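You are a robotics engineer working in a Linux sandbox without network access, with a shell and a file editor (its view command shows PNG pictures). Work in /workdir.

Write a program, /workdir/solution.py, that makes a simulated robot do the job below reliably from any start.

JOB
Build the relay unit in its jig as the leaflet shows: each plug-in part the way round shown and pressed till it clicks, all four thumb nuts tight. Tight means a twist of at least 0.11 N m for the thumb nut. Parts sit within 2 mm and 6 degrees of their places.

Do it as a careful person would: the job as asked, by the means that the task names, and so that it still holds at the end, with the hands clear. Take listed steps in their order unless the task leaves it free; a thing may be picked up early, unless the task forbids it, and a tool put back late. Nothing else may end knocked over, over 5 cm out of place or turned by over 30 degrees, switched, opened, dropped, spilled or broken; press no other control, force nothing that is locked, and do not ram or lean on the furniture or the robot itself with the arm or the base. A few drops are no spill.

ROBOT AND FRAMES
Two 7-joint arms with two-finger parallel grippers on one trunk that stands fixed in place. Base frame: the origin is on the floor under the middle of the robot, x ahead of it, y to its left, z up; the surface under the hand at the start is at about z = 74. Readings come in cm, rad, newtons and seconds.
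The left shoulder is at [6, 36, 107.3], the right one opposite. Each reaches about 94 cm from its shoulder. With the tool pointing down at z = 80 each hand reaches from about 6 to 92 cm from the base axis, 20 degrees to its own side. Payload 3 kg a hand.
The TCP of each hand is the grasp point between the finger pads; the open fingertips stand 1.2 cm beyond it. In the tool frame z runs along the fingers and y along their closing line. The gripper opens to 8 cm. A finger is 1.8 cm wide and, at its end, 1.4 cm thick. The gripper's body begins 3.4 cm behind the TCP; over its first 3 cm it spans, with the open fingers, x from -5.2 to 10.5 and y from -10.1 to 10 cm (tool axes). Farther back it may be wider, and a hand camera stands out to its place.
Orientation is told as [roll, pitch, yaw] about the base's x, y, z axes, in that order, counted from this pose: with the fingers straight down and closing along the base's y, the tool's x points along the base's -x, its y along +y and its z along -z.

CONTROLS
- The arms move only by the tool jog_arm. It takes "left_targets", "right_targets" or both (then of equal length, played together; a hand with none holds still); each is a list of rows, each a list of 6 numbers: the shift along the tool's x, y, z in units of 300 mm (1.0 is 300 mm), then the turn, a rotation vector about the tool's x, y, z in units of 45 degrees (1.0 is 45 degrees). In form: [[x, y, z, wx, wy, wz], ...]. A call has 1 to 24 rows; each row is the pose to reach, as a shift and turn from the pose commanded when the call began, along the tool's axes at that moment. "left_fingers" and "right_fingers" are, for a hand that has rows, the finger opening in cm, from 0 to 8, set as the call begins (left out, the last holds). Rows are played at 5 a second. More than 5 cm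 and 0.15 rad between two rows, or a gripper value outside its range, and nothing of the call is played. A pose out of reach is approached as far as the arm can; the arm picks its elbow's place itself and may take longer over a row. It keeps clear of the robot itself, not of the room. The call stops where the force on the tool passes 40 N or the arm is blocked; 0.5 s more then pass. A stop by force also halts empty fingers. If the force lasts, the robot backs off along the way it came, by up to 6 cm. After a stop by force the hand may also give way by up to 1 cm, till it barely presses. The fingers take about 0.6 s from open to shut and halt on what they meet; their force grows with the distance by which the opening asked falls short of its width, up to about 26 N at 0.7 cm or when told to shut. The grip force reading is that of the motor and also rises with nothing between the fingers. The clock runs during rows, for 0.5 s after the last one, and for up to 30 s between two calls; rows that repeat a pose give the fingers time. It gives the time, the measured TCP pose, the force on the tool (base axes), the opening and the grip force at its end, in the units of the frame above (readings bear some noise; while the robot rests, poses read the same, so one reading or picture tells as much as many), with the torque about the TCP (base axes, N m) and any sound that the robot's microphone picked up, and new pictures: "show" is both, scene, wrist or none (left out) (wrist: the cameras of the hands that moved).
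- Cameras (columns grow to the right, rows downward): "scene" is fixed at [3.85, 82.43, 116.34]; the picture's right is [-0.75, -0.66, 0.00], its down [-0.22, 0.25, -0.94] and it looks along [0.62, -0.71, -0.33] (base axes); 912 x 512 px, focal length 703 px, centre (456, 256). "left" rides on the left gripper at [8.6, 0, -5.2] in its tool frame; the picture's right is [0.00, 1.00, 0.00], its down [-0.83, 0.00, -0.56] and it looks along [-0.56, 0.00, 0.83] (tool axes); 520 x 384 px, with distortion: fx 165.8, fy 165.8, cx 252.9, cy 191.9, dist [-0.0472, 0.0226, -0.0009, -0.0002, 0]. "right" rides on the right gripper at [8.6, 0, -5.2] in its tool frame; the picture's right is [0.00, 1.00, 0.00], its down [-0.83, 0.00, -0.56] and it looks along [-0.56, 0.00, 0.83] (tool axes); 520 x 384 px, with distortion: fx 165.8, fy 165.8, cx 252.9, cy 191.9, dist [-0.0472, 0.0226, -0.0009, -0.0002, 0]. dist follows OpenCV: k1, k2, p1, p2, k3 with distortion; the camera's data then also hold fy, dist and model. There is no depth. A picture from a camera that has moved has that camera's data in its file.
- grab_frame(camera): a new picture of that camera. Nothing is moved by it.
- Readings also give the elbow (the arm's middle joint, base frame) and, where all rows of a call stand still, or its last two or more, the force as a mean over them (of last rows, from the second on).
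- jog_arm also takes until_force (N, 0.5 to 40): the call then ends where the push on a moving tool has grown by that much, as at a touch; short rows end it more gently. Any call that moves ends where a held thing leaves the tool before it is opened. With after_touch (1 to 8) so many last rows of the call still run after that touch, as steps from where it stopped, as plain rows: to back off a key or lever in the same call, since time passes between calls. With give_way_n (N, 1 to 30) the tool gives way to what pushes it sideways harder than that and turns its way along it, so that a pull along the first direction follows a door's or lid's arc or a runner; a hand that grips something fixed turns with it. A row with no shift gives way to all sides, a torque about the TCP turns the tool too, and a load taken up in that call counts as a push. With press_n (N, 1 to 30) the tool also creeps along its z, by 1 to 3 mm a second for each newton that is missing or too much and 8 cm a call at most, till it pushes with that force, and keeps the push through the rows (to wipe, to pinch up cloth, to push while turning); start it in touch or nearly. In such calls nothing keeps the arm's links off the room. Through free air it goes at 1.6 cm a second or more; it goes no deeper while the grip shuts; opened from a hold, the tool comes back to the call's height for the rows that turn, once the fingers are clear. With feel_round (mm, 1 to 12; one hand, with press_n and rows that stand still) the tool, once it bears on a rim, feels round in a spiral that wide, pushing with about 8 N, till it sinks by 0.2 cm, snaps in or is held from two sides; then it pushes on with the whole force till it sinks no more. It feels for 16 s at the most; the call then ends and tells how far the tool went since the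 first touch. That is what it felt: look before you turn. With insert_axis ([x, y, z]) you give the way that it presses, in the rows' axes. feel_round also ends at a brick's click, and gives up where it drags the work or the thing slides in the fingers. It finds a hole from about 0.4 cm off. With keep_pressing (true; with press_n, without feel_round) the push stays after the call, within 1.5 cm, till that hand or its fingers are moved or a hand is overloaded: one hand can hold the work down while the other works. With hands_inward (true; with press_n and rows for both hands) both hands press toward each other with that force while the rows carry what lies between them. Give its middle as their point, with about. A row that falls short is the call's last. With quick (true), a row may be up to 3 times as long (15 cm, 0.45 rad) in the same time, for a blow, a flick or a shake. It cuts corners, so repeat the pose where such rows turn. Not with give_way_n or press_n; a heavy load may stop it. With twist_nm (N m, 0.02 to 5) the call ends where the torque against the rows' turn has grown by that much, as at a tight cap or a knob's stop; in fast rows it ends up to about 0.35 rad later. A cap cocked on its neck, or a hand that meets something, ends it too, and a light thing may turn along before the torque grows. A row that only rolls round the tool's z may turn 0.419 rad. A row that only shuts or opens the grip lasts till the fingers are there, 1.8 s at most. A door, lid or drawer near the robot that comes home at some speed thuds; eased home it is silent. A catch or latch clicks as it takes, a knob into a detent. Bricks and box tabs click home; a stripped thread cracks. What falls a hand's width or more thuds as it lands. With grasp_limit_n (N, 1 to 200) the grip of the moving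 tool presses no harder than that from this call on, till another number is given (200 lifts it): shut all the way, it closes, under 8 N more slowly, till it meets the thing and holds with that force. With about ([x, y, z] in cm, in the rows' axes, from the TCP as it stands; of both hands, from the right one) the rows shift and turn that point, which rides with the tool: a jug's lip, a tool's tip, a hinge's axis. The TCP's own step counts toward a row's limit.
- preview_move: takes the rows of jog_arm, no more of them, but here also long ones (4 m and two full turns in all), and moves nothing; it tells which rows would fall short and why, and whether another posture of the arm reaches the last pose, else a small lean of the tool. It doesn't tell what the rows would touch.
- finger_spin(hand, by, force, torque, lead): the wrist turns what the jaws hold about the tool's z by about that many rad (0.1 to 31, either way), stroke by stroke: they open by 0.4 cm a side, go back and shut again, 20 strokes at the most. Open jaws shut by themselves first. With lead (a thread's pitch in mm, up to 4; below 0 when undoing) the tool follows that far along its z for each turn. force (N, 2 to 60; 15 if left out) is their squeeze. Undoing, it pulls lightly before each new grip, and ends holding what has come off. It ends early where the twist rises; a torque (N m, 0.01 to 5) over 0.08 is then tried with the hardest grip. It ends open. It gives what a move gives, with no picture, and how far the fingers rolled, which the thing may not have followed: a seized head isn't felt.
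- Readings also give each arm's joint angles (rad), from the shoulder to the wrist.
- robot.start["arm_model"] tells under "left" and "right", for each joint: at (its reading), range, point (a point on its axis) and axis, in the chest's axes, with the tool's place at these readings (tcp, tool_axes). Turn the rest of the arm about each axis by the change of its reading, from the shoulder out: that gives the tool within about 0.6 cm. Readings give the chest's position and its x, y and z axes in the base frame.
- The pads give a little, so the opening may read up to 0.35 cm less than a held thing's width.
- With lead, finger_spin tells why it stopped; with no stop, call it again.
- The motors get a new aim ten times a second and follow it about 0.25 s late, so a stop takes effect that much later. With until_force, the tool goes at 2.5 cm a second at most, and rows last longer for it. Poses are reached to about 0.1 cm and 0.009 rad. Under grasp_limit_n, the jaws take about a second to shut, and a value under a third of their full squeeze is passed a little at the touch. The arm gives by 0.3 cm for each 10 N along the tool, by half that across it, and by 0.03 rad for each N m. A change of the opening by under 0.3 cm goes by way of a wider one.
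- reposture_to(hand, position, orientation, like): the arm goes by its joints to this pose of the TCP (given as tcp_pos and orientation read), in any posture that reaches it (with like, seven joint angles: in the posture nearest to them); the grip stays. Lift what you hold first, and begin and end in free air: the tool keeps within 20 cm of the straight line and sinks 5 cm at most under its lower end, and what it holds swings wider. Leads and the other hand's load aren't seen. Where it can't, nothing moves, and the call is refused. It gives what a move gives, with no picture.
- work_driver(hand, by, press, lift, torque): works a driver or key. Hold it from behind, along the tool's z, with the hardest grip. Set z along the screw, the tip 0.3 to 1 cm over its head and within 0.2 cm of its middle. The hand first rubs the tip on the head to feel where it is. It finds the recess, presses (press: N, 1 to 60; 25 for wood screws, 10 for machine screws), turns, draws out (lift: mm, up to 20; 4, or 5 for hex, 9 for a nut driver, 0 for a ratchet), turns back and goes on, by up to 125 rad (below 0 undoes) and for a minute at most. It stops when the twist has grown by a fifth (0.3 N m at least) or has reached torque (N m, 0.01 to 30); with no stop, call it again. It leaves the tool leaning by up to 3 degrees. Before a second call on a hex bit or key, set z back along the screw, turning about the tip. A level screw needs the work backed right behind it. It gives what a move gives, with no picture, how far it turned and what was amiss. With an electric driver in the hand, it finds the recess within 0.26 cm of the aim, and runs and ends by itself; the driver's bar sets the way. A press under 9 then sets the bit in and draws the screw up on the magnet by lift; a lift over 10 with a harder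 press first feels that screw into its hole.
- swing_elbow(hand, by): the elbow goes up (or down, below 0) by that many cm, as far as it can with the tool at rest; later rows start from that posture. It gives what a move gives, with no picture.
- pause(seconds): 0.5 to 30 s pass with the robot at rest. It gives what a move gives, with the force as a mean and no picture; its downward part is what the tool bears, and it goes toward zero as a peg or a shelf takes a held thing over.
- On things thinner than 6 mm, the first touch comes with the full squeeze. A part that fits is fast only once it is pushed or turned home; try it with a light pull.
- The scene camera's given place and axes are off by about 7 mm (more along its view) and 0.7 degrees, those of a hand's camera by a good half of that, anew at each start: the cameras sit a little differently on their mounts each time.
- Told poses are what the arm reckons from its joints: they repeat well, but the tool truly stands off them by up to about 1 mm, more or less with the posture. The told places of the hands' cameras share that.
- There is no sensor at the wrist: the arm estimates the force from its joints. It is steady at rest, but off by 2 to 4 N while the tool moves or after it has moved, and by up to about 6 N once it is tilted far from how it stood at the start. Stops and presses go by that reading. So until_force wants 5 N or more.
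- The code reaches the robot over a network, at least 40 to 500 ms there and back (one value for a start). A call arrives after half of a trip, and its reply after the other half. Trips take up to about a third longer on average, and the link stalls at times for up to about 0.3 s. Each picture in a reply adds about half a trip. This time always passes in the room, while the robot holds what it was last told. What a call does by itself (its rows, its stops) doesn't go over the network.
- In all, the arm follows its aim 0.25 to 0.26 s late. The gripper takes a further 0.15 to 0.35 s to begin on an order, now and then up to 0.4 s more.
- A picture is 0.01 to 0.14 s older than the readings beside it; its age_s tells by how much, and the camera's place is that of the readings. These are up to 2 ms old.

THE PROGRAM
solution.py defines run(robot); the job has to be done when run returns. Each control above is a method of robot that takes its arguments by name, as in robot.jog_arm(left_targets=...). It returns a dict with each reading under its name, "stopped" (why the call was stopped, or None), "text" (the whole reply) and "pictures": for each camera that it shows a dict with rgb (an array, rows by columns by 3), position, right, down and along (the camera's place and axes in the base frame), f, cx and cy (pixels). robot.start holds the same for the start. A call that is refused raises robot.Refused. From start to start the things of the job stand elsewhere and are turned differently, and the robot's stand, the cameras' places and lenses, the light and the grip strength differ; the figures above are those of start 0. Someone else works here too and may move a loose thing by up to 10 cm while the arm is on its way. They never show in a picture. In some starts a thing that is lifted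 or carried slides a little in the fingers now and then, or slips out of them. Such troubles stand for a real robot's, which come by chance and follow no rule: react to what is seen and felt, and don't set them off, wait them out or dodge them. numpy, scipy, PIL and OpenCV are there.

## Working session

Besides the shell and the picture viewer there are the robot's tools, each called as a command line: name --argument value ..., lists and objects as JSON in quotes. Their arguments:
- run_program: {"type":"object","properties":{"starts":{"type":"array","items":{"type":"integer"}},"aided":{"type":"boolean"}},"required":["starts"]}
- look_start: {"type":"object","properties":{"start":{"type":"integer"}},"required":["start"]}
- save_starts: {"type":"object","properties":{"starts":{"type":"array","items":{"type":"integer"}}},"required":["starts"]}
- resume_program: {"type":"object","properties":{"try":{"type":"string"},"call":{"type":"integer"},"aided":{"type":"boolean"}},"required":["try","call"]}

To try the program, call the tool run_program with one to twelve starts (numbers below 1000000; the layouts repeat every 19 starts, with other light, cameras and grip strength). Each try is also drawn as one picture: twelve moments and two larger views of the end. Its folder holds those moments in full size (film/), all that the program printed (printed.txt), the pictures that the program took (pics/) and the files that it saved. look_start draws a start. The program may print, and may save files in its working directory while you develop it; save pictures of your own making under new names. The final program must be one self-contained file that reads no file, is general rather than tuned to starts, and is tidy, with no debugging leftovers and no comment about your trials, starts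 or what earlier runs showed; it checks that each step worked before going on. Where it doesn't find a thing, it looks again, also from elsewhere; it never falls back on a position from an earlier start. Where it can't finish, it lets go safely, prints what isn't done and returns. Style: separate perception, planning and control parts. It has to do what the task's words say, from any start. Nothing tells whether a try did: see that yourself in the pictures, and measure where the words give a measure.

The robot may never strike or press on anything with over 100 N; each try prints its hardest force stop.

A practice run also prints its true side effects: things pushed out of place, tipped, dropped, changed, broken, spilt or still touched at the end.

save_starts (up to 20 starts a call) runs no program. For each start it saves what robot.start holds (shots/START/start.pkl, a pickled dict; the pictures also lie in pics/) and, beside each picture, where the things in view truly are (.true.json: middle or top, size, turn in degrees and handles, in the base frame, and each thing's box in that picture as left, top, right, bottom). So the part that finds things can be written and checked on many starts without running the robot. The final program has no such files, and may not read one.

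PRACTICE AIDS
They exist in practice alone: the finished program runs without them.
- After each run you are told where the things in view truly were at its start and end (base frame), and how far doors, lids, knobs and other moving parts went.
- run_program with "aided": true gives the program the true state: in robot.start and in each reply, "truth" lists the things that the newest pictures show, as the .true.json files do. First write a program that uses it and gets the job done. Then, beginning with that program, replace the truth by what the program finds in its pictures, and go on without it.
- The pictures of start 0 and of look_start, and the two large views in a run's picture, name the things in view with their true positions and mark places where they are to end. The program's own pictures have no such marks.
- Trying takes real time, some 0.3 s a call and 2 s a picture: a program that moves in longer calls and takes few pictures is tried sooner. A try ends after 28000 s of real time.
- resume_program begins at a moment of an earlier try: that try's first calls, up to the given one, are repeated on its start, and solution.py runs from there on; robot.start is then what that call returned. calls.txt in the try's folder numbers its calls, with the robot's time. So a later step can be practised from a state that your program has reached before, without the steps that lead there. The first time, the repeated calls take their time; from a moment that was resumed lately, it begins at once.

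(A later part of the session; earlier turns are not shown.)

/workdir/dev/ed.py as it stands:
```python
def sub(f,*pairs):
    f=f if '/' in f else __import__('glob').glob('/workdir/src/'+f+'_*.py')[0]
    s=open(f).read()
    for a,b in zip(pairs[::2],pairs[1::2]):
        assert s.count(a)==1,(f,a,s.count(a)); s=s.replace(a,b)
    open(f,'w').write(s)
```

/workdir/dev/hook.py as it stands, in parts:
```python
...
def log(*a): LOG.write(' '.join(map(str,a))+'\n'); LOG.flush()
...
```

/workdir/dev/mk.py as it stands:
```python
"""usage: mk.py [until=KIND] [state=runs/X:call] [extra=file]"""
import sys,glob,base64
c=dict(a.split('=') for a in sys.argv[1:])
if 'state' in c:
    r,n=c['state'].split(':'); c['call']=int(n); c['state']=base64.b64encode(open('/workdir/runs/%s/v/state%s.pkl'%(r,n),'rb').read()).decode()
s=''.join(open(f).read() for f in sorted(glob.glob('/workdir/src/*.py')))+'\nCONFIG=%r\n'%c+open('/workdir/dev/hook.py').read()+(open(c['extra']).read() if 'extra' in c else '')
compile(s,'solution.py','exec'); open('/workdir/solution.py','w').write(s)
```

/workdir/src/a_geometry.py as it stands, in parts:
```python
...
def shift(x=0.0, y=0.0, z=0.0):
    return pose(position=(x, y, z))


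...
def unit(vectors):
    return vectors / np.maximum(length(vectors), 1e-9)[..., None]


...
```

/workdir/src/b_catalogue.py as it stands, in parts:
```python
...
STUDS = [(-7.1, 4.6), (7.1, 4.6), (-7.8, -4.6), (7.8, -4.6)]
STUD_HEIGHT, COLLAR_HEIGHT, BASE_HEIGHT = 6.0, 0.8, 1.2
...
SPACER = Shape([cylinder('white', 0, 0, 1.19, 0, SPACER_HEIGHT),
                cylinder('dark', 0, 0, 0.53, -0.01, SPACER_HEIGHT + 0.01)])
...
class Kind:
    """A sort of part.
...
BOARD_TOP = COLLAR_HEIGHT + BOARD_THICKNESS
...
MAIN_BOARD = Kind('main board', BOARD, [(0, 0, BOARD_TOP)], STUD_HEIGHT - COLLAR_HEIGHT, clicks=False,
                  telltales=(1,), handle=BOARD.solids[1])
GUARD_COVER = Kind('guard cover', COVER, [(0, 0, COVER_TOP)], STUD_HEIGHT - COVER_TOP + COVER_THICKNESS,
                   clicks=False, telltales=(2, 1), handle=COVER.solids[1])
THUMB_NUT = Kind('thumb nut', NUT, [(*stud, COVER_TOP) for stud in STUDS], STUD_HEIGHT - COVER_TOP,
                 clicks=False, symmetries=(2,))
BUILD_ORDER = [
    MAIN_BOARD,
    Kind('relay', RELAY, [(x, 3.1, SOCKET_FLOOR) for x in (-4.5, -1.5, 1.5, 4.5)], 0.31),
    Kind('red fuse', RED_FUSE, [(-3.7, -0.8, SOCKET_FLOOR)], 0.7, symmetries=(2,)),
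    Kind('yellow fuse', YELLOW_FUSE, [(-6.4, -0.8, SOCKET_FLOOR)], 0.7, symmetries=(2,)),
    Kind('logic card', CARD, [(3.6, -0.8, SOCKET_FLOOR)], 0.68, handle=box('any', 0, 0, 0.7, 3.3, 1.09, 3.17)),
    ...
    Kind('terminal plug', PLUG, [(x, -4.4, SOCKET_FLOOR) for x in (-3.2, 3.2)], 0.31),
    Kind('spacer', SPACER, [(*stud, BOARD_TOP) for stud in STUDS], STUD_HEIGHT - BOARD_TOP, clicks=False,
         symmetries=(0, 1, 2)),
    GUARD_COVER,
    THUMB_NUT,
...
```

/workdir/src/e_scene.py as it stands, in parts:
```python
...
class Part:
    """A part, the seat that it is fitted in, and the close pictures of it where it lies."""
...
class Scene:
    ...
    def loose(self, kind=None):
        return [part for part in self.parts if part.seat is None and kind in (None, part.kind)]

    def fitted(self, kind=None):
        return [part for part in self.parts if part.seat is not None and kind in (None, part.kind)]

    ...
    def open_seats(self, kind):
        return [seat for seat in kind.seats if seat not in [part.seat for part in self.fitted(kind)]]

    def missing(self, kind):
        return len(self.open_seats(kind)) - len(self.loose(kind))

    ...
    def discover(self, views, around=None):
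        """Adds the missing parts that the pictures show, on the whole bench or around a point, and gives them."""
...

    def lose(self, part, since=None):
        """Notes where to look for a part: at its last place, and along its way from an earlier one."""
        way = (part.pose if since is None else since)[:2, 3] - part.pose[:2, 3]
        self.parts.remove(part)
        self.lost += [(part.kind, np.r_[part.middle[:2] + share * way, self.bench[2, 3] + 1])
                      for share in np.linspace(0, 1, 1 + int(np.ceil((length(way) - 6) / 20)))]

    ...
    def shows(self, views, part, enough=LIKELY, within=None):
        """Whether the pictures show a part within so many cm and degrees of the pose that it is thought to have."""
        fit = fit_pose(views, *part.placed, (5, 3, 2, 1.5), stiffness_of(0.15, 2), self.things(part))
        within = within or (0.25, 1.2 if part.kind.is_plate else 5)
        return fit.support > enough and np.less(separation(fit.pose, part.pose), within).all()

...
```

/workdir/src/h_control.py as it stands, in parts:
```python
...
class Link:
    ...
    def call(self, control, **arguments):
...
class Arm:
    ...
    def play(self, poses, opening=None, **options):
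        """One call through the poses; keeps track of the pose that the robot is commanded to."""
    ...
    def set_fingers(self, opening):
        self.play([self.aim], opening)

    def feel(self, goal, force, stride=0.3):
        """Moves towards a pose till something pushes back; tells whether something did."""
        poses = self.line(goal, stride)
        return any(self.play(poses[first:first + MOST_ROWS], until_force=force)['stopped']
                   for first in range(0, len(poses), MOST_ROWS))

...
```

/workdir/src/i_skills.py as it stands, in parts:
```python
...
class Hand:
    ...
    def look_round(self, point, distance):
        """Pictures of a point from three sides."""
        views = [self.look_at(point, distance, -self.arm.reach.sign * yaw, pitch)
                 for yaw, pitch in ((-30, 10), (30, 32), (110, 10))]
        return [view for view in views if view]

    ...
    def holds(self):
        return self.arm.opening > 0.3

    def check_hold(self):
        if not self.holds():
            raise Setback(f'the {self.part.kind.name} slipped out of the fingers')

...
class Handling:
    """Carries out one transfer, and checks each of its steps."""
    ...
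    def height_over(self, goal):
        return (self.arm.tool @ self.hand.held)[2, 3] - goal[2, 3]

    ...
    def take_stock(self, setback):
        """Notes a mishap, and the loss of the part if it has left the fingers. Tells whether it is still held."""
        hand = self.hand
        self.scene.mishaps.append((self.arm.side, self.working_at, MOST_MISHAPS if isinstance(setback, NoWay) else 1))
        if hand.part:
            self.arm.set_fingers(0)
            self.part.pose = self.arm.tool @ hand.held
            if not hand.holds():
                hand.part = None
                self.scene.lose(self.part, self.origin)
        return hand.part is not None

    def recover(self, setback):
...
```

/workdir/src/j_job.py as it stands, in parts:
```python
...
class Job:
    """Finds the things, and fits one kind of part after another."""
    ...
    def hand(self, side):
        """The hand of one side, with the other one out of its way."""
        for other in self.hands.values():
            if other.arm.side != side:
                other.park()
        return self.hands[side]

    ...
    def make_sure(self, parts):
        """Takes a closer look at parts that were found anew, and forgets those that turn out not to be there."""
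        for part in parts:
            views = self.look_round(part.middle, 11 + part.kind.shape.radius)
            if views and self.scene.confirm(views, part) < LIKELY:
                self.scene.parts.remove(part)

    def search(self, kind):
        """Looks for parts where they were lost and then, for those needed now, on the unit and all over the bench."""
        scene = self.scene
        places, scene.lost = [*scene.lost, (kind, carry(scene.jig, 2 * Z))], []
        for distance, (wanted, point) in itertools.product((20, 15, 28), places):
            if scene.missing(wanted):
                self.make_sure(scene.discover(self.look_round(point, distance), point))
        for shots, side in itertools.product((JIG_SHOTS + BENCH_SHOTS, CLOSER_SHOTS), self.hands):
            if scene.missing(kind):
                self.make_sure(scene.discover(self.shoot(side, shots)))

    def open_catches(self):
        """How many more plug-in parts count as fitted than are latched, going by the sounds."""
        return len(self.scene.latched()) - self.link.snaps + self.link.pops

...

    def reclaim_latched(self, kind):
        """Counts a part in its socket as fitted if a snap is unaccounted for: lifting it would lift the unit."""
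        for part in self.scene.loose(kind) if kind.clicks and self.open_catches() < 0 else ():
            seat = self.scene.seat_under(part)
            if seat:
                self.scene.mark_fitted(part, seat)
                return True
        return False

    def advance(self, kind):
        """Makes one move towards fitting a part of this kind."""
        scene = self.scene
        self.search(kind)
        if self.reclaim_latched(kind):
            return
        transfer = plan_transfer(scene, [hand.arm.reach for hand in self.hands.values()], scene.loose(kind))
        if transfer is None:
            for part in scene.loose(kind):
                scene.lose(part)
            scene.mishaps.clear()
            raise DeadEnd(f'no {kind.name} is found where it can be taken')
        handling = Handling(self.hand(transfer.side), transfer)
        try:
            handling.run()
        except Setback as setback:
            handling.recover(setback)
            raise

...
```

```bash
cd /workdir; grep -h -A14 "PLAN.*spacer" runs/028_*/log.txt runs/020_*/log.txt runs/036_*/log.txt | grep "fingers': 0.0" | sed -e 's/.* w //' | cut -d' ' -f1 | sort -n | uniq -c | tr '\n' ' '; echo
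cd dev; python3 - <<'E'
from ed import sub
sub('b',"""GUARD_COVER = Kind(""","""LONG_SPACER = Kind('spacer', SPACER, [(*stud, BOARD_TOP) for stud in STUDS], STUD_HEIGHT - BOARD_TOP,
                   clicks=False, symmetries=(0, 1, 2))
GUARD_COVER = Kind(""",
"""    Kind('spacer', SPACER, [(*stud, BOARD_TOP) for stud in STUDS], STUD_HEIGHT - BOARD_TOP, clicks=False,
         symmetries=(0, 1, 2)),
""","""    LONG_SPACER,
""")
sub('e',"""    def lose(self, part, since=None):
""","""    def discover_on_studs(self, views, kind):
        \"\"\"Adds the missing spacers or nuts that the pictures show on the studs, and gives them.\"\"\"
        parts = [Part(kind, self.jig @ shift(*seat)) for seat in self.open_seats(kind) if kind.is_round]
        parts = [part for part in parts if self.shows(views, part)][:self.missing(kind)]
        self.parts += parts
        return parts

    def lose(self, part, since=None):
""")
sub('j',"""                self.make_sure(scene.discover(self.look_round(point, distance), point))
""","""                views = self.look_round(point, distance)
                self.make_sure(scene.discover_on_studs(views, kind))
                self.make_sure(scene.discover(views, point))
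""",
"""    def reclaim_latched(self, kind):
        \"\"\"Counts a part in its socket as fitted if a snap is unaccounted for: lifting it would lift the unit.\"\"\"
        for part in self.scene.loose(kind) if kind.clicks and self.open_catches() < 0 else ():
""","""    def reclaim_seated(self, kind):
        \"\"\"Counts a part found in its seat as fitted: a spacer, or a plug-in part if a snap is unaccounted for.\"\"\"
        may_be_home = kind is LONG_SPACER or kind.clicks and self.open_catches() < 0
        for part in self.scene.loose(kind) if may_be_home else ():
""","self.reclaim_latched(kind)","self.reclaim_seated(kind)")
sub('i',"""        return self.arm.opening > 0.3
""","""        \"\"\"Whether the shut fingers are on a part, and not on nothing or on a stud that a spacer has slid down.\"\"\"
        return self.arm.opening > (0.6 if self.part and self.part.kind is LONG_SPACER else 0.3)
""","""                self.scene.lose(self.part, self.origin)
""","""                self.scene.lose(self.part, self.origin)
                self.arm.set_fingers(1.0)
""")
E
cat > x_seatdrop.py <<'E'
import collections
_RNG=np.random.default_rng(int(time.time()*1e6)%2**31); _N=collections.Counter(); _lu=Handling.line_up
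def _line_up(h):
    goal,target=_lu(h); k=h.kind; key=k.name,len(h.scene.fitted(k)); _N[key]+=1
    if _N[key]==1 and (key[1]<1 or k.is_round) and k.name.split()[-1] not in CONFIG.get('spare',''):
        arm=h.arm; z=None
        if k is LONG_SPACER: z=[2.0,4.3,None,0.8][key[1]]
        elif k is THUMB_NUT: z=[None,0.7,None,0.6][key[1]]
        elif k is MAIN_BOARD: z=[4.6,3.0][_RNG.integers(2)]
        if z: arm.feel(shift(z=z)@target,6,.15)
        log('  DROP',k.name,'at',z,'height %.2f'%h.height_over(goal))
        arm.play([arm.aim]*3,arm.opening+.5); arm.set_fingers(0)
        t=arm.link.call('grab_frame',camera='scene').get('truth') or []
        log('  TRUTH',[(q['centre'],q['tilt']) for q in t if k.name in q['name']])
        if z and k is LONG_SPACER: h.hand.check_hold()
    return goal,target
Handling.line_up=_line_up
if CONFIG.get('skip'): Job.next_kind=lambda self: next((k for k in BUILD_ORDER if not k.clicks and self.scene.open_seats(k)),None)
E
cd ..; python3 dev/mk.py cap=3000 extra=dev/x_seatdrop.py
```

```text
      2 0.0       1 1.05      12 1.06       9 1.07       4 1.08       4 1.09      11 1.1       1 1.11      25 1.12       4 1.13       5 1.14       2 1.15 
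```

```bash
cd /workdir; sed -i 's/(0.6 if self.part and self.part.kind is LONG_SPACER/(0.75 if self.part and self.part.kind is LONG_SPACER/' src/i_skills.py; python3 dev/mk.py cap=3000 extra=dev/x_seatdrop.py; cat dev/brief.py
```

```text
"""brief.py RUN [from [to]] : one short line per move"""
import sys,re
run=sys.argv[1]; a=int(sys.argv[2]) if len(sys.argv)>2 else 0; b=int(sys.argv[3]) if len(sys.argv)>3 else 10**9
n=0; cur=''; out=[]
def P(s): return '('+','.join('%.1f'%float(x) for x in s.replace(',',' ').split())+')'
for l in open('/workdir/runs/%s/log.txt'%run):
    m=re.match(r'   #(\d+)',l)
    if m: n=int(m[1])
    if l.startswith('=='): out.append((n,cur)); cur='#%s'%re.search(r'call (\d+)',l)[1]
    m=re.match(r'  PLAN (\w)\w+ ([a-z ]+) \[([^\]]*)\] lean (\d+) -> (.*) cost (\S+) depth (\S+) w (\S+) tilts \[(\d+), (\d+)\] (\d+)s',l)
    if m: cur+=' %s:%s%sL%s>%s d%.1f w%.1f %s/%s%s'%(m[1],m[2].split()[-1][:5],P(m[3]),m[4],('L'+re.search(r'(\d+)\)$',m[5])[1]) if 'STAGE' in m[5] else 'seat',float(m[7]),float(m[8]),m[9],m[10],' %ss'%m[11] if int(m[11])>15 else '')
    if 'PLAN NONE' in l: cur+=' NONE '+l.split()[-1]
    m=re.match(r'  confirm v \[(\d+).*? q(\S+) .*lean (\d+)',l)
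    if m: cur+=' v%sq%sL%s'%(m[1],m[2][1:],m[3])
    m=re.match(r'  discover \[(\d*).*?\] \[(.*)\] missing',l)
    if m and n>60: cur+=' D%s'%(m[1] if m[2] else '-')
    if 'DROP' in l: cur+=' DROP'
    if 'TRUTH' in l and l.count('(')==1: cur+=l[7:].strip().replace(' ','')
    if 'False' in l: cur+=' '+l.split()[0]+'F'
    if l.startswith('!!'): cur+=' !'+' '.join(re.sub(r';.*','',l).split()[-4:])
out.append((n,cur))
for n,c in out:
    if a<=n<=b and c and (' D' in c or '!' in c or '>L' in c or 'F' in c): print(c)
```

run_program --starts '[76,21,34,47]' --aided true

```text
start 76: the program ran to its end; ended at 2278 s after 1012 calls; force stops 0; side effects: none; picture: runs/039_start76/film.png
truly, at the start (base frame, cm): main board middle [71.7, 46.1, 75.9], turned -9.0 degrees; long spacer middle [58.1, -6.8, 76.0], turned -133.0 degrees; long spacer middle [59.1, -1.9, 76.0], turned 0.0 degrees; long spacer middle [53.2, -7.8, 76.0], turned 153.0 degrees; long spacer middle [81.6, 4.4, 76.0], turned -126.0 degrees; guard cover middle [74.4, -41.0, 75.0], turned -154.0 degrees; plug-in relay middle [62.0, 21.9, 76.0], turned 102.0 degrees; plug-in relay middle [54.3, 4.6, 75.5], turned -113.0 degrees; plug-in relay middle [76.8, 32.2, 74.6], turned -31.0 degrees; plug-in relay middle [84.2, -7.7, 75.5], turned -31.0 degrees; red fuse middle [41.2, 24.9, 75.3], turned 19.0 degrees; yellow fuse middle [76.8, 17.0, 75.3], turned 147.0 degrees; logic card middle [65.8, 27.6, 76.2], turned -90.0 degrees; power converter middle [56.6, 16.7, 75.3], turned 7.0 degrees; terminal plug middle [50.5, 29.4, 75.2], turned -126.0 degrees; terminal plug middle [58.6, 9.3, 75.2], turned -12.0 degrees
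truly, at the end (base frame, cm): main board middle [70.3, 4.0, 77.5], turned -90.0 degrees; long spacer middle [74.9, -3.1, 78.2], turned 140.0 degrees; long spacer middle [74.9, 11.1, 78.2], turned 38.0 degrees; long spacer middle [65.6, -3.8, 78.2], turned 50.0 degrees; long spacer middle [65.7, 11.9, 78.2], turned -134.0 degrees; guard cover middle [70.4, 3.9, 81.2], turned -90.0 degrees; plug-in relay middle [73.4, 8.5, 78.0], turned -90.0 degrees; plug-in relay middle [73.4, 5.5, 78.0], turned -90.0 degrees; plug-in relay middle [73.4, 2.5, 78.0], turned -90.0 degrees; plug-in relay middle [73.4, -0.5, 78.0], turned -90.0 degrees; red fuse middle [69.5, 7.7, 77.8], turned 89.0 degrees; yellow fuse middle [69.5, 10.4, 77.8], turned -90.0 degrees; logic card middle [69.5, 0.4, 78.2], turned -90.0 degrees; power converter middle [69.5, -2.5, 77.8], turned -90.0 degrees; terminal plug middle [65.9, 0.8, 77.7], turned -91.0 degrees; terminal plug middle [65.9, 7.2, 77.7], turned -91.0 degrees
The relay unit is built.

start 21: the program ran to its end; ended at 2131 s after 736 calls; force stops 0; side effects: none; picture: runs/039_start21/film.png
truly, at the start (base frame, cm): main board middle [69.5, 29.0, 75.5], turned -22.0 degrees; long spacer middle [56.2, -25.1, 76.0], turned 25.0 degrees; long spacer middle [37.2, -36.2, 76.0], turned 109.0 degrees; long spacer middle [77.1, -45.8, 76.0], turned -37.0 degrees; long spacer middle [41.9, -48.6, 76.0], turned 166.0 degrees; guard cover middle [66.4, -35.3, 76.0], turned -90.0 degrees; plug-in relay middle [36.7, 7.7, 75.5], turned -175.0 degrees; plug-in relay middle [42.6, 0.5, 75.5], turned -179.0 degrees; plug-in relay middle [71.1, -8.8, 75.5], turned 76.0 degrees; plug-in relay middle [81.3,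 15.1, 75.5], turned 33.0 degrees; red fuse middle [35.4, 13.1, 75.3], turned -86.0 degrees; yellow fuse middle [51.6, -12.8, 75.3], turned 7.0 degrees; logic card middle [55.8, 12.6, 76.2], turned -90.0 degrees; power converter middle [42.0, -6.0, 75.3], turned 162.0 degrees; terminal plug middle [51.1, -2.6, 75.3], turned -152.0 degrees; terminal plug middle [37.2, 29.1, 75.2], turned -159.0 degrees
truly, at the end (base frame, cm): main board middle [60.4, -11.0, 77.5], turned -90.0 degrees; long spacer middle [64.9, -18.0, 78.2], turned 58.0 degrees; long spacer middle [55.7, -18.7, 78.2], turned 97.0 degrees; long spacer middle [64.9, -3.9, 78.2], turned -97.0 degrees; long spacer middle [55.7, -3.1, 78.2], turned 164.0 degrees; guard cover middle [60.4, -10.9, 81.2], turned -90.0 degrees; plug-in relay middle [63.4, -15.5, 78.0], turned -90.0 degrees; plug-in relay middle [63.5, -6.5, 78.0], turned -90.0 degrees; plug-in relay middle [63.5, -9.5, 78.0], turned -90.0 degrees; plug-in relay middle [63.4, -12.5, 78.0], turned -90.0 degrees; red fuse middle [59.6, -7.3, 77.8], turned -90.0 degrees; yellow fuse middle [59.6, -4.6, 77.8], turned 90.0 degrees; logic card middle [59.5, -14.6, 78.2], turned -90.0 degrees; power converter middle [59.5, -17.5, 77.8], turned -90.0 degrees; terminal plug middle [56.0, -7.8, 77.7], turned -90.0 degrees; terminal plug middle [55.9, -14.2, 77.7], turned -90.0 degrees
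The relay unit is built.

start 34: the program ran to its end; ended at 2015 s after 842 calls; force stops 0; side effects: none; picture: runs/039_start34/film.png
truly, at the start (base frame, cm): main board middle [80.4, 20.2, 76.4], turned -118.0 degrees; long spacer middle [41.4, -23.8, 76.0], turned -155.0 degrees; long spacer middle [70.9, -18.9, 76.0], turned -50.0 degrees; long spacer middle [33.7, -30.3, 76.0], turned -85.0 degrees; long spacer middle [45.2, -26.7, 76.0], turned -19.0 degrees; guard cover middle [65.8, -45.4, 75.6], turned -117.0 degrees; plug-in relay middle [58.1, 8.5, 74.6], turned 119.0 degrees; plug-in relay middle [64.5, 38.4, 75.5], turned -75.0 degrees; plug-in relay middle [75.8, 34.2, 75.5], turned 36.0 degrees; plug-in relay middle [33.0, 9.2, 75.5], turned -107.0 degrees; red fuse middle [73.2, -2.9, 75.3], turned 101.0 degrees; yellow fuse middle [47.0, -5.1, 75.3], turned 38.0 degrees; logic card middle [55.8, 17.6, 76.2], turned -90.0 degrees; power converter middle [50.2, 19.5, 75.8], turned -70.0 degrees; terminal plug middle [40.2, 1.3, 75.2], turned -119.0 degrees; terminal plug middle [38.8, -9.5, 75.2], turned 67.0 degrees
truly, at the end (base frame, cm): main board middle [60.4, -6.0, 77.5], turned -90.0 degrees; long spacer middle [55.7, 1.8, 78.2], turned 85.0 degrees; long spacer middle [55.7, -13.8, 78.2], turned -97.0 degrees; long spacer middle [64.9, -13.1, 78.2], turned 24.0 degrees; guard cover middle [60.4, -5.9, 81.2], turned -90.0 degrees; plug-in relay middle [63.5, -7.6, 78.0], turned -90.0 degrees; plug-in relay middle [63.5, -1.6, 78.0], turned -90.0 degrees; plug-in relay middle [63.5, -4.6, 78.0], turned -90.0 degrees; plug-in relay middle [63.5, -10.6, 78.0], turned -90.0 degrees; red fuse middle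 [59.6, -2.3, 77.8], turned 89.0 degrees; yellow fuse middle [59.6, 0.4, 77.8], turned 90.0 degrees; logic card middle [59.6, -9.6, 78.2], turned -91.0 degrees; power converter middle [59.6, -12.5, 77.8], turned -90.0 degrees; terminal plug middle [56.0, -2.8, 77.7], turned -90.0 degrees; terminal plug middle [56.0, -9.2, 77.7], turned -90.0 degrees; thumb nut middle [64.9, 1.1, 81.1], turned -36.0 degrees
The relay unit is built.

start 47: the program ran to its end; ended at 2919 s after 1320 calls; force stops 0; side effects: none; picture: runs/039_start47/film.png
truly, at the start (base frame, cm): main board middle [73.8, 20.0, 76.5], turned -90.0 degrees; long spacer middle [43.0, 5.1, 76.0], turned -60.0 degrees; long spacer middle [47.4, -4.8, 76.0], turned -141.0 degrees; long spacer middle [47.6, -45.4, 76.0], turned -28.0 degrees; long spacer middle [51.0, -37.1, 76.5], turned -168.0 degrees; guard cover middle [66.8, -38.4, 75.9], turned -3.0 degrees; plug-in relay middle [45.6, 13.3, 74.6], turned -124.0 degrees; plug-in relay middle [69.5, 35.6, 75.5], turned 76.0 degrees; plug-in relay middle [87.4, 15.0, 75.5], turned 126.0 degrees; plug-in relay middle [64.1, 8.8, 75.5], turned -90.0 degrees; red fuse middle [32.7, 4.9, 75.3], turned -31.0 degrees; yellow fuse middle [65.9, 20.9, 74.4], turned -12.0 degrees; logic card middle [55.8, 17.6, 76.2], turned -90.0 degrees; power converter middle [64.4, -18.7, 75.3], turned -37.0 degrees; terminal plug middle [73.6, 2.0, 75.2], turned -146.0 degrees; terminal plug middle [61.8, 35.1, 75.2], turned 54.0 degrees
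truly, at the end (base frame, cm): main board middle [60.4, -6.0, 77.5], turned -90.0 degrees; long spacer middle [55.7, -13.8, 78.2], turned -83.0 degrees; long spacer middle [64.9, 1.1, 78.2], turned -88.0 degrees; long spacer middle [55.7, 1.8, 78.2], turned 9.0 degrees; long spacer middle [64.9, -13.1, 78.2], turned -84.0 degrees; guard cover middle [60.4, -6.1, 81.2], turned -90.0 degrees; plug-in relay middle [63.5, -1.5, 78.0], turned -90.0 degrees; plug-in relay middle [63.4, -10.5, 78.0], turned -90.0 degrees; plug-in relay middle [63.5, -4.5, 78.0], turned -90.0 degrees; plug-in relay middle [63.5, -7.5, 78.0], turned -90.0 degrees; red fuse middle [59.6, -2.3, 77.8], turned -91.0 degrees; yellow fuse middle [59.6, 0.4, 77.8], turned 89.0 degrees; logic card middle [59.5, -9.6, 78.2], turned -90.0 degrees; power converter middle [59.5, -12.5, 77.8], turned -90.0 degrees; terminal plug middle [55.9, -9.2, 77.7], turned -90.0 degrees; terminal plug middle [56.0, -2.8, 77.7], turned -90.0 degrees
dev: time cap
```

```bash
cd /workdir; for s in 76 21 34 47; do echo "-- $s"; python3 dev/brief.py 039_start$s | sed -e 's/\( SEATEDF\)\+/ SF/g' -e 's/( D-)+/ D-/' | cut -c1-190; tail -1 runs/039_start$s/log.txt; done
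```

```text
-- 76
#50 l:board(71.7,46.1,75.9)L4>seat d1.5 w2.4 4/0 v15q.81L4 DROP[([70.3,4.0,77.5],0)] !out of the fingers.
#77 D19 v22q.86L0 l:board(70.3,4.0,77.5)L0>seat d1.5 w2.4 0/0 v25q.77L0
#117 l:relay(54.3,4.6,75.5)L0>seat d1.5 w1.2 0/0 v30q.08L0 DROP
#159 r:relay(84.2,-7.7,75.5)L0>L0 d1.5 w2.9 24/24 v38q.10L0
#203 l:relay(76.9,32.2,74.6)L90>L90 d0.6 w3.0 0/0 v45q.89L90 !squarely on the relay.
#221 D49 v52q.95L90 l:relay(77.9,29.4,74.6)L90>L90 d0.8 w2.9 0/0 v55q.92L90
#264 l:relay(48.4,7.0,74.7)L90>L0 d0.5 w2.9 33/57 v60q.03L90 !otherwise than it seemed.
#277 r:relay(48.3,7.0,74.6)L90>L0 d0.5 w2.9 33/57 v64q.06L90
#327 l:fuse(41.2,24.9,75.4)L0>seat d1.5 w0.8 0/0 v73q.91L0 DROP[([69.6,7.6,77.9],1)]
#349 l:fuse(76.9,17.0,75.4)L0>L0 d1.5 w0.8 0/0 v77q.97L0
#367 l:fuse(54.4,3.9,75.4)L0>seat d1.5 w2.9 0/0 v80q.95L0 DROP[([69.6,10.3,77.9],0)]
#389 l:card(65.8,27.6,76.2)L0>seat d1.5 w0.7 0/0 v84q.95L0 DROP[([69.6,0.3,78.3],1)]
#411 l:conve(56.6,16.7,75.3)L0>seat d0.9 w2.6 0/0 v88q.10L0 DROP[([69.6,-2.6,77.9],2)]
#433 l:plug(58.6,9.3,75.2)L0>seat d1.5 w1.4 0/0 v92q.99L0 DROP
#474 r:space(53.2,-7.8,76.0)L0>seat d1.5 w1.2 0/0 v100q.98L0 DROP !out of the fingers.
#500 SF v107q.97L0 D-
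#519 l:space(59.1,-1.9,76.0)L0>seat d1.5 w1.2 0/0 v110q.89L0 DROP !out of the fingers.
#545 SF v117q.92L0 D-
#565 l:space(58.1,-6.8,76.0)L0>seat d1.5 w1.2 0/0 v120q.87L0 !out of the fingers.
#579 SF D- SF D125 v128q.90L90 l:space(81.7,4.4,76.0)L0>seat d1.5 w1.2 10/10 v131q.89L0 DROP !out of the fingers.
#636 SF v138q.96L0 D-
#655 l:space(43.9,-3.6,74.6)L90>L0 d0.7 w1.2 30/60 v141q.90L90
#678 r:space(54.4,4.0,76.0)L0>seat d1.5 w1.2 0/0 v146q.98L0 DROP homeF
#715 r:cover(74.5,-41.0,75.0)L0>seat d1.5 w1.1 0/0 v153q.92L0 !out of the fingers.
#727 D155 v158q.95L0 r:cover(74.4,-41.0,75.0)L0>seat d1.5 w4.3 0/0 v161q.83L0 DROP[([70.3,4.0,81.2],0)] homeF
#779 r:nut(52.2,-13.2,74.6)L0>seat d0.9 w2.0 0/0 v168q.91L0 DROP nutF
#820 l:nut(49.6,-1.2,74.7)L0>seat d0.9 w2.0 0/0 v175q.94L0 !out of the fingers.
#835 SF D177 v180q.92L0 l:nut(49.4,-0.6,74.6)L0>seat d0.9 w2.0 0/0 v183q.93L0 !thing left the tool.
#875 SF D185 v188q.94L0 l:nut(53.1,1.1,74.6)L0>seat d0.9 w2.0 0/0 v191q.94L0 DROP nutF
#934 l:nut(39.7,-14.5,74.7)L0>seat d0.9 w2.0 0/0 v198q.94L0 DROP nutF
#974 r:nut(47.7,-17.1,74.6)L0>seat d0.9 w2.0 0/0 v205q.94L0 DROP !relay unit is built.
END real 2784
-- 21
#49 l:board(69.5,28.9,75.4)L0>seat d1.5 w2.4 0/0 v15q.82L0 DROP[([60.3,-11.0,77.5],0)] !out of the fingers.
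#76 D19 v22q.86L0 r:board(60.3,-11.1,77.4)L0>seat d1.5 w2.4 0/0 v25q.80L0
#119 r:relay(71.1,-8.8,75.4)L0>seat d1.5 w1.2 0/0 v30q.02L0 DROP
#192 l:relay(81.3,15.1,75.5)L0>L0 d1.5 w1.2 0/0 v42q.06L0
#235 l:fuse(35.4,13.0,75.3)L0>seat d1.5 w0.8 0/0 v49q.94L0 DROP[([59.6,-7.4,77.9],2)]
#259 r:fuse(51.6,-12.8,75.3)L0>seat d1.5 w2.9 0/0 v53q.96L0 DROP[([59.6,-4.7,77.9],0)]
#284 l:card(55.8,12.6,76.2)L0>seat d1.5 w0.7 0/0 v57q.97L0 DROP[([59.7,-14.7,78.3],1)]
#308 r:conve(42.0,-6.0,75.3)L0>seat d0.9 w2.6 0/0 v61q.08L0 DROP[([59.6,-17.6,77.9],0)]
#333 r:plug(51.0,-2.6,75.2)L8>seat d1.5 w1.4 8/0 v65q.96L9 DROP
#380 r:space(77.1,-45.9,76.0)L0>seat d1.5 w1.2 0/0 v75q.98L0 DROP !out of the fingers.
#403 SF v82q.91L0 D-
#422 r:space(56.2,-25.1,76.0)L0>seat d1.5 w1.2 0/0 v85q.96L0 DROP !out of the fingers.
#444 SF v92q.88L0 D-
#463 r:space(41.8,-48.6,76.0)L0>seat d1.5 w1.2 0/0 v95q.98L0 DROP !out of the fingers.
#486 SF v102q.89L0 D-
#505 l:space(37.1,-36.2,76.0)L0>seat d1.5 w1.2 0/0 v105q.97L0 DROP homeF
#544 r:cover(66.4,-35.3,76.0)L0>seat d1.5 w1.1 0/0 v112q.92L0 DROP[([60.3,-11.0,81.2],0)] homeF
#578 r:nut(47.4,-19.3,74.6)L0>seat d0.9 w2.0 0/0 v119q.91L0 DROP nutF
#618 r:nut(39.1,-12.8,74.7)L0>seat d0.9 w2.0 0/0 v126q.96L0 DROP nutF
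#658 r:nut(41.6,-30.8,74.7)L0>seat d0.9 w2.0 0/0 v133q.93L0 DROP nutF
#697 l:nut(31.7,-31.1,74.7)L0>seat d0.9 w2.0 0/0 v140q.91L0 DROP !relay unit is built.
END real 2478
-- 34
#49 l:board(80.5,20.2,76.5)L6>seat d1.5 w2.4 6/0 v15q.85L6 DROP[([60.4,-5.9,77.5],0)] !out of the fingers.
#82 D21 v24q.87L0 r:board(60.5,-5.9,77.4)L0>seat d1.5 w2.4 0/0 v27q.78L0
#125 l:relay(75.9,34.3,75.6)L0>seat d1.5 w1.2 0/0 v32q.08L0 DROP
#188 l:relay(58.2,8.5,74.7)L90>L90 d0.8 w3.5 0/0 v44q.93L90
#211 l:relay(32.5,-12.0,74.7)L90>L0 d0.6 w2.9 51/39 v49q.82L90 !otherwise than it seemed.
#229 l:relay(32.5,-12.3,74.7)L90>L0 d0.6 w2.9 51/39 v51q.83L90
#270 r:fuse(73.3,-2.9,75.4)L0>seat d1.5 w0.8 0/0 v59q.86L0 DROP[([59.5,-2.3,77.9],1)]
#297 r:fuse(47.0,-5.1,75.4)L0>seat d1.5 w2.9 0/0 v63q.97L0 DROP[([59.5,0.3,77.9],1)]
#319 l:card(55.9,17.7,76.2)L0>seat d1.5 w0.7 0/0 v67q.95L0 DROP[([59.5,-9.6,78.3],0)]
#343 l:conve(50.3,19.6,75.8)L0>seat d0.9 w2.6 0/0 v71q.83L0 DROP[([59.5,-12.6,77.9],1)]
#365 l:plug(40.3,1.3,75.2)L0>seat d0.6 w3.1 0/0 v75q.96L0 DROP
#412 r:space(71.0,-18.9,76.0)L0>seat d1.5 w1.2 0/0 v83q.87L0 DROP !out of the fingers.
#434 SF v90q.92L0 D-
#456 r:space(45.3,-26.6,76.0)L0>seat d1.5 w1.2 0/0 v93q.93L0 DROP !out of the fingers.
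#481 SF v100q.90L0 D-
#500 r:space(41.5,-23.8,75.9)L0>seat d1.5 w1.2 0/0 v103q.00L0 DROP !out of the fingers.
#523 SF v110q.94L0 D-
#544 l:space(33.8,-30.3,75.9)L0>seat d1.5 w1.2 0/0 v113q.96L0 DROP homeF
#578 r:cover(65.9,-45.4,75.7)L3>seat d1.5 w1.1 3/0 v120q.94L3 DROP[([60.3,-6.0,81.2],0)] homeF
#614 r:nut(63.7,-21.4,74.7)L0>seat d0.9 w2.0 0/0 v127q.91L0 DROP !out of the fingers.
#636 SF D131 v134q.89L90 r:nut(51.8,-29.9,75.2)L0>seat d0.9 w2.0 0/0 v137q.96L0
#690 r:nut(46.4,-16.4,74.6)L0>seat d0.9 w2.0 0/0 v142q.91L0 DROP nutF
#732 r:nut(47.9,-11.4,74.6)L0>seat d0.9 w2.0 0/0 v149q.92L0 DROP nutF nutF
#779 l:nut(65.9,2.2,81.4)L90>L16 d1.1 w2.0 30/44 v158q.92L90
#805 r:nut(41.3,-6.0,74.7)L0>seat d0.9 w2.0 0/0 v163q.96L0 DROP !relay unit is built.
END real 2586
-- 47
#49 l:board(73.8,20.0,76.4)L0>seat d1.5 w2.4 0/0 v15q.81L0 DROP[([60.3,-5.9,77.5],0)] !out of the fingers.
#76 D19 v22q.80L0 r:board(60.3,-6.0,77.4)L0>seat d1.5 w2.4 0/0 v25q.77L0
#119 l:relay(69.5,35.6,75.5)L0>seat d1.5 w1.2 0/0 v30q.07L0 !thing left the tool.
#135 D32 v35q.65L90 l:relay(87.4,15.0,75.4)L0>L0 d1.5 w2.9 24/24 v38q.02L0
#173 r:relay(41.3,-6.0,75.5)L0>seat d1.5 w1.2 0/0 v41q.00L0 DROP
#199 l:relay(62.5,7.6,75.4)L90>L90 d1.5 w1.6 0/0 v45q.63L90
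#224 l:relay(64.1,8.8,75.5)L0>seat d1.5 w2.9 0/0 v50q.59L90 v52q.30L88 !longer where it was.
#242 D56 v59q.91L90 l:relay(41.3,-6.0,75.5)L90>L90 d1.5 w2.8 0/0 v62q.93L90 !otherwise than it seemed.
#273 l:relay(41.1,-5.8,75.4)L90>L90 d1.5 w2.9 0/0 v66q.97L90
#298 l:relay(41.3,-8.9,75.5)L90>L0 d1.1 w1.2 51/39 v71q.91L90
#339 l:relay(45.6,13.3,74.7)L90>L90 d0.6 w2.9 0/0 18s v79q.85L90
#362 r:relay(41.4,-5.9,74.6)L90>L0 d0.6 w2.9 30/60 v84q.04L90
#412 r:relay(64.8,6.8,74.6)L90>L90 d0.8 w3.3 0/0 v93q.92L90
#439 l:relay(41.4,-6.0,74.6)L90>L0 d0.6 w2.9 51/39 v98q.93L90 !otherwise than it seemed.
#454 l:relay(41.2,-6.3,74.6)L90>L90 d0.8 w2.9 0/0 v102q.90L90
#477 l:relay(38.3,-6.0,74.6)L90>L0 d0.6 w2.9 30/60 v107q.04L90
#523 l:fuse(32.7,4.9,75.4)L0>seat d1.5 w0.8 0/0 v116q.91L0 DROP[([59.4,-2.3,78.0],3)]
#545 l:fuse(65.8,20.9,74.4)L90>L0 d0.4 w2.9 30/60 v120q.88L90 !thing left the tool.
#565 D124 v127q.86L90 l:fuse(40.9,4.0,74.4)L90>L90 d0.6 w2.9 0/0 v130q.86L90
#612 r:fuse(38.4,-8.9,74.4)L90>L0 d0.4 w2.9 30/60 v135q.86L90
#640 l:fuse(38.3,-5.9,75.4)L0>seat d1.5 w2.9 0/0 v140q.95L0 DROP[([59.5,-0.3,77.8],53)] !out of the fingers.
#667 D144 v147q.77L56 r:fuse(59.5,-0.5,77.7)L56>L90 d0.6 w2.8 16/19 v150q.74L55 !on the yellow fuse.
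#706 D154 v157q.91L90 r:fuse(59.7,-0.5,77.5)L90>L90 d0.8 w2.9 8/8 v160q.94L90
#749 r:fuse(38.2,-9.0,74.4)L90>L0 d0.4 w2.9 30/60 v165q.84L90 !out of the fingers.
#769 D169 v172q.79L90 l:fuse(38.3,-4.6,74.4)L90>L90 d0.6 w2.7 0/0 v175q.87L90
#816 l:fuse(38.3,-6.0,74.4)L90>L0 d0.4 w2.9 30/60 v180q.90L90
#861 l:card(55.8,17.7,76.2)L0>seat d1.5 w0.7 0/0 v189q.93L0 DROP[([59.5,-9.7,78.5],13)] homeF homeF homeF !go into its seat.
#930 r:conve(64.4,-18.7,75.3)L0>seat d0.8 w2.6 0/0 v202q.96L0 DROP[([59.4,-12.5,77.8],0)]
#952 l:plug(61.8,35.1,75.2)L0>seat d0.6 w3.1 0/0 v206q.96L0 DROP
#978 l:plug(73.6,2.0,75.2)L0>L0 d1.2 w1.4 12/12 v210q.93L0
#1018 r:space(47.4,-4.8,76.0)L0>seat d1.5 w1.2 0/0 v217q.86L0 DROP !out of the fingers.
#1040 SF v224q.91L0 D-
#1062 r:space(50.9,-37.1,76.5)L0>seat d1.5 w1.2 0/0 v227q.96L0 DROP !out of the fingers.
#1087 SF v234q.86L0 D-
#1106 l:space(43.0,5.1,76.0)L0>seat d1.5 w1.2 0/0 v237q1.17L2 !longer where it was.
#1116 SF D239 v242q.95L90 r:space(47.6,-45.5,76.0)L0>seat d1.5 w1.2 0/0 v245q.91L0 DROP !out of the fingers.
#1162 SF v252q.94L0 D-
#1184 l:space(37.5,6.5,74.6)L90>L0 d0.4 w1.2 48/42 v255q.93L90
#1208 r:space(38.3,-6.0,76.0)L0>seat d1.5 w1.2 0/0 v260q.87L0 DROP homeF
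#1247 r:cover(66.8,-38.4,75.9)L8>seat d1.5 w4.3 8/0 v267q.82L8 DROP[([60.3,-6.0,81.2],0)] homeF
#1285 r:nut(73.4,-14.8,74.6)L0>seat d0.9 w2.0 0/0 v276q.93L0 DROP nutF !!! dev: time cap
END real 3010
```

```bash
cd /workdir; awk '/after call 861/,/after call 930/' runs/039_start47/log.txt | sed -n '12,200p' | cut -c1-210; cat dev/spins.py; python3 dev/spins.py 039 | cut -c1-200
```

```text
  inhand v191 s0.93 [-0.02 -0.03 -0.03 -0.42  0.1   0.08] origin moved [-0.01 -0.   -0.03]
  seat [ 0.11  0.02 -0.06  0.03 -0.    0.1 ]
   #877 t1843 jog_ar l 5  [59.6, -9.63, 80.55] F [0.9, -1.5, -0.3] Mz -0.2 w 0.65 34.5   
  inhand v192 s0.94 [-0.01 -0.01 -0.01 -0.17  0.08  0.02] origin moved [-0.01  0.   -0.01]
  seat [ 0.1   0.07 -0.05 -0.03 -0.02  0.16]
   #879 t1845 jog_ar l 3  [59.62, -9.71, 80.29] F [0.8, -2.3, -0.3] Mz -0.08 w 0.65 35.5   
  DROP logic card at None height 0.95
   #880 t1847 jog_ar l 3 {'left_fingers': 1.15} [59.61, -9.71, 80.28] F [0.5, -2.2, 0.0] Mz -0.09 w 1.13 0.0   
   #881 t1848 jog_ar l 1 {'left_fingers': 0.0} [59.61, -9.71, 80.28] F [0.7, -2.3, -0.4] Mz -0.1 w 0.61 35.6   
  TRUTH [([59.5, -9.7, 78.5], 13)]
   #883 t1851 jog_ar l 10 {'until_force': 6} [59.61, -9.72, 80.28] F [0.6, -2.1, 0.1] Mz -0.05 w 0.61 35.1 stopped in row 4 (left hand): the force on the tool changed by as much as was asked; the commanded pose
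   #884 t1859 jog_ar l 3 {'press_n': 18, 'feel_round': 4} [59.26, -9.65, 80.29] F [1.5, -0.8, 0.7] Mz -0.11 w 0.61 34.9 stopped in row 3 (left hand): it sank and bears again, or is held from two sides; the comm
  home False at [ 0.04 -0.28  0.95  0.83 -0.87  0.12]
   #885 t1861 jog_ar l 6  [59.27, -9.67, 82.78] F [0.9, -2.1, -1.8] Mz -0.13 w 0.61 34.7   
  inhand v193 s0.88 [ 0.01  0.    0.67 -0.11 -0.02  0.01] origin moved [0.01 0.01 0.67]
  seat [ 0.12 -0.11 -0.07  0.03  0.02  0.06]
   #887 t1864 jog_ar l 4  [59.39, -9.58, 81.18] F [1.4, -1.0, -0.4] Mz 0.06 w 0.61 35.3   
  inhand v194 s0.90 [-0.    0.    0.25 -0.01  0.    0.02] origin moved [-0.    0.    0.25]
  seat [ 0.13 -0.11 -0.05  0.02 -0.    0.01]
   #889 t1866 jog_ar l 3  [59.42, -9.74, 81.21] F [1.5, -1.2, -0.4] Mz -0.03 w 0.61 35.0   
   #890 t1869 jog_ar l 10 {'until_force': 6} [59.48, -9.71, 80.28] F [2.1, -1.3, 0.7] Mz -0.11 w 0.61 34.7 stopped in row 10 (left hand): the force on the tool changed by as much as was asked; the commanded pos
   #891 t1886 jog_ar l 3 {'press_n': 18, 'feel_round': 4} [59.47, -9.68, 80.2] F [0.5, 2.6, 5.9] Mz -0.07 w 0.61 35.0    the left tool went since the first touch: [0.01, 0.06, -0.05]
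  home False at [-0.01  0.07 -0.06  0.1   0.21  0.36]
   #892 t1889 jog_ar l 8  [59.24, -9.82, 83.34] F [-0.6, -2.1, -1.2] Mz -0.25 w 0.61 35.1   
  inhand v195 s0.91 [-0.01 -0.01 -0.01 -0.21  0.01  0.09] origin moved [-0.    0.01 -0.01]
  seat [ 0.1  -0.07 -0.07  0.    0.02  0.05]
   #894 t1892 jog_ar l 4  [59.42, -9.63, 81.46] F [2.1, -1.3, -1.8] Mz -0.19 w 0.61 35.2   
  inhand v196 s0.84 [-0.   -0.   -0.01 -0.06 -0.    0.01] origin moved [-0.    0.   -0.01]
  seat [ 0.09 -0.05 -0.07  0.02  0.01  0.11]
   #896 t1894 jog_ar l 3  [59.51, -9.64, 81.12] F [1.0, -0.9, -2.0] Mz -0.07 w 0.61 35.2   
   #897 t1897 jog_ar l 10 {'until_force': 6} [59.5, -9.68, 80.27] F [0.6, -1.0, -0.4] Mz -0.11 w 0.61 35.3 stopped in row 10 (left hand): the force on the tool changed by as much as was asked; the commanded pos
   #898 t1905 jog_ar l 3 {'press_n': 18, 'feel_round': 4} [59.16, -9.66, 80.28] F [0.5, -3.6, 2.8] Mz -0.08 w 0.61 35.3 stopped in row 3 (left hand): it sank and bears again, or is held from two sides; the comm
  home False at [ 0.06 -0.26  0.06  0.67 -0.49  0.55]
   #899 t1908 jog_ar l 8  [59.13, -9.65, 83.87] F [1.1, -2.5, -1.5] Mz -0.24 w 0.61 34.3   
   #900 t1909 jog_ar l 1 {'left_fingers': 0.0} [59.12, -9.65, 83.85] F [1.2, -2.3, -1.3] Mz -0.2 w 0.61 35.2   
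   #901 t1910 jog_ar l 4  [59.12, -9.61, 85.76] F [0.7, -2.5, -0.8] Mz 0.06 w 0.61 35.0   
   #903 t1916 jog_ar l 20  [41.37, -6.06, 80.25] F [0.5, -1.6, -2.4] Mz -0.05 w 0.61 34.9   
  inhand v197 s0.92 [-0.01  0.   -0.   -0.02  0.04  0.03] origin moved [-0.01  0.01 -0.  ]
   #905 t1918 jog_ar l 3  [41.34, -6.0, 78.37] F [1.6, -1.7, -3.1] Mz -0.12 w 0.61 34.6   
   #906 t1921 jog_ar l 9 {'until_force': 5} [41.34, -6.07, 77.77] F [0.5, -0.2, 2.4] Mz 0.01 w 0.61 35.1   
   #907 t1923 jog_ar l 1 {'left_fingers': 1.06} [41.32, -6.09, 77.77] F [1.5, -1.6, -2.2] Mz -0.08 w 1.03 0.1   
   #908 t1925 jog_ar l 6  [41.38, -6.03, 81.06] F [0.5, -1.7, -1.5] Mz -0.22 w 1.03 0.0   
!! Setback: the logic card does not go into its seat.
== logic card after call 908, t 1925 real 1618
  PLAN right logic card [41.32 -6.03 75.75] lean 0 -> (3.6, -0.8) cost 1.4 depth 1.50 w 0.70 tilts [0, 0] 2s
   #910 t1933 jog_ar l 24  [37.86, 57.98, 102.05] F [0.1, -2.2, -0.2] Mz -0.08 w 1.03 0.0   
   #911 t1934 jog_ar l 1  [37.96, 57.92, 102.07] F [-0.5, -2.1, -0.5] Mz 0.03 w 1.03 0.0   
   #913 t1940 jog_ar r 23 {'right_fingers': 2.1} [40.99, 1.13, 83.55] F [1.1, -0.3, 1.8] Mz -0.01 w 2.12 0.0   
   #916 t1943 jog_ar r 7 {'right_fingers': 2.1} [41.35, -6.06, 80.38] F [1.0, -0.6, 0.8] Mz -0.03 w 2.12 0.1   
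  confirm v [198, 199] q0.92 s0.92 [ 0.07  0.04 -0.02 -0.    0.08 -0.28] [41.25 -6.07 75.73] lean 0 mark 0.00
   #918 t1946 jog_ar r 2 {'right_fingers': 2.1} [41.33, -6.0, 78.9] F [1.1, -0.5, 1.2] Mz -0.04 w 2.12 0.1   
   #919 t1948 jog_ar r 7 {'until_force': 8} [41.32, -6.0, 76.86] F [2.9, 0.5, 1.7] Mz 0.07 w 2.12 0.1   
   #920 t1950 jog_ar r 1 {'right_fingers': 0.0} [41.32, -6.0, 76.86] F [2.5, 0.6, 1.6] Mz 0.06 w 0.65 34.5   
   #921 t1952 jog_ar r 5  [41.24, -5.97, 80.38] F [2.0, -0.6, -0.5] Mz -0.11 w 0.65 34.7   
   #923 t1957 jog_ar r 19  [59.48, -9.54, 82.86] F [1.7, -1.0, 0.4] Mz -0.05 w 0.65 35.5   
  inhand v200 s0.77 [ 0.01  0.03  0.05  0.14 -0.06 -0.02] origin moved [0.01 0.02 0.05]
  seat [ 0.09 -0.12 -0.04 -0.06 -0.05 -0.09]
   #925 t1960 jog_ar r 5  [59.4, -9.61, 80.63] F [1.8, -0.7, 2.3] Mz -0.05 w 0.65 35.0   
  inhand v201 s0.77 [-0.    0.   -0.01  0.04 -0.03 -0.04] origin moved [-0.    0.   -0.01]
  seat [ 0.1  -0.11 -0.06 -0.03  0.03  0.07]
   #927 t1962 jog_ar r 3  [59.35, -9.6, 80.24] F [2.2, -0.5, 2.3] Mz 0.07 w 0.65 35.2   
   #928 t1965 jog_ar r 10 {'until_force': 6} [59.33, -9.62, 79.66] F [2.1, -0.8, -1.0] Mz 0.0 w 0.65 34.5 stopped in row 7 (right hand): the force on the tool changed by as much as was asked; the commanded pose
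  home True at [ 0.02 -0.02  0.3   0.1  -0.14 -0.23]
   #929 t1966 jog_ar r 1 {'right_fingers': 1.1} [59.34, -9.62, 79.77] F [1.6, -0.7, 1.1] Mz -0.01 w 1.13 0.0   
   #930 t1968 jog_ar r 6  [59.28, -9.58, 83.21] F [1.3, 0.3, 0.9] Mz -0.12 w 1.13 0.2   
== power converter after call 930, t 1968 real 1668
import sys,glob
for d in sorted(glob.glob(f'runs/{sys.argv[1]}*')):
    t0=0; last=-9; out=''
    for l in open(d+'/calls.txt'):
        p=l.split()
        if not p[0].isdigit(): continue
        n,t=int(p[0]),float(p[1])
        if 'spin' in l:
            out+=(f' |#{n}:' if n-last>3 else '')+f' {t-t0:.0f}'; last=n
        t0=t
    print(d[-2:],out)
21  |#607: 62 62 17 14 |#647: 62 63 17 13 |#686: 62 63 15 15 |#722: 62 64 17 8
34  |#679: 63 62 16 7 |#720: 62 62 15 7 |#768: 62 62 16 14 |#830: 62 62 16 7
47  |#1313: 61 62 66
76  |#808: 60 60 16 6 |#923: 60 60 16 7 |#962: 60 60 16 6 |#1000: 61 60 16 7
```

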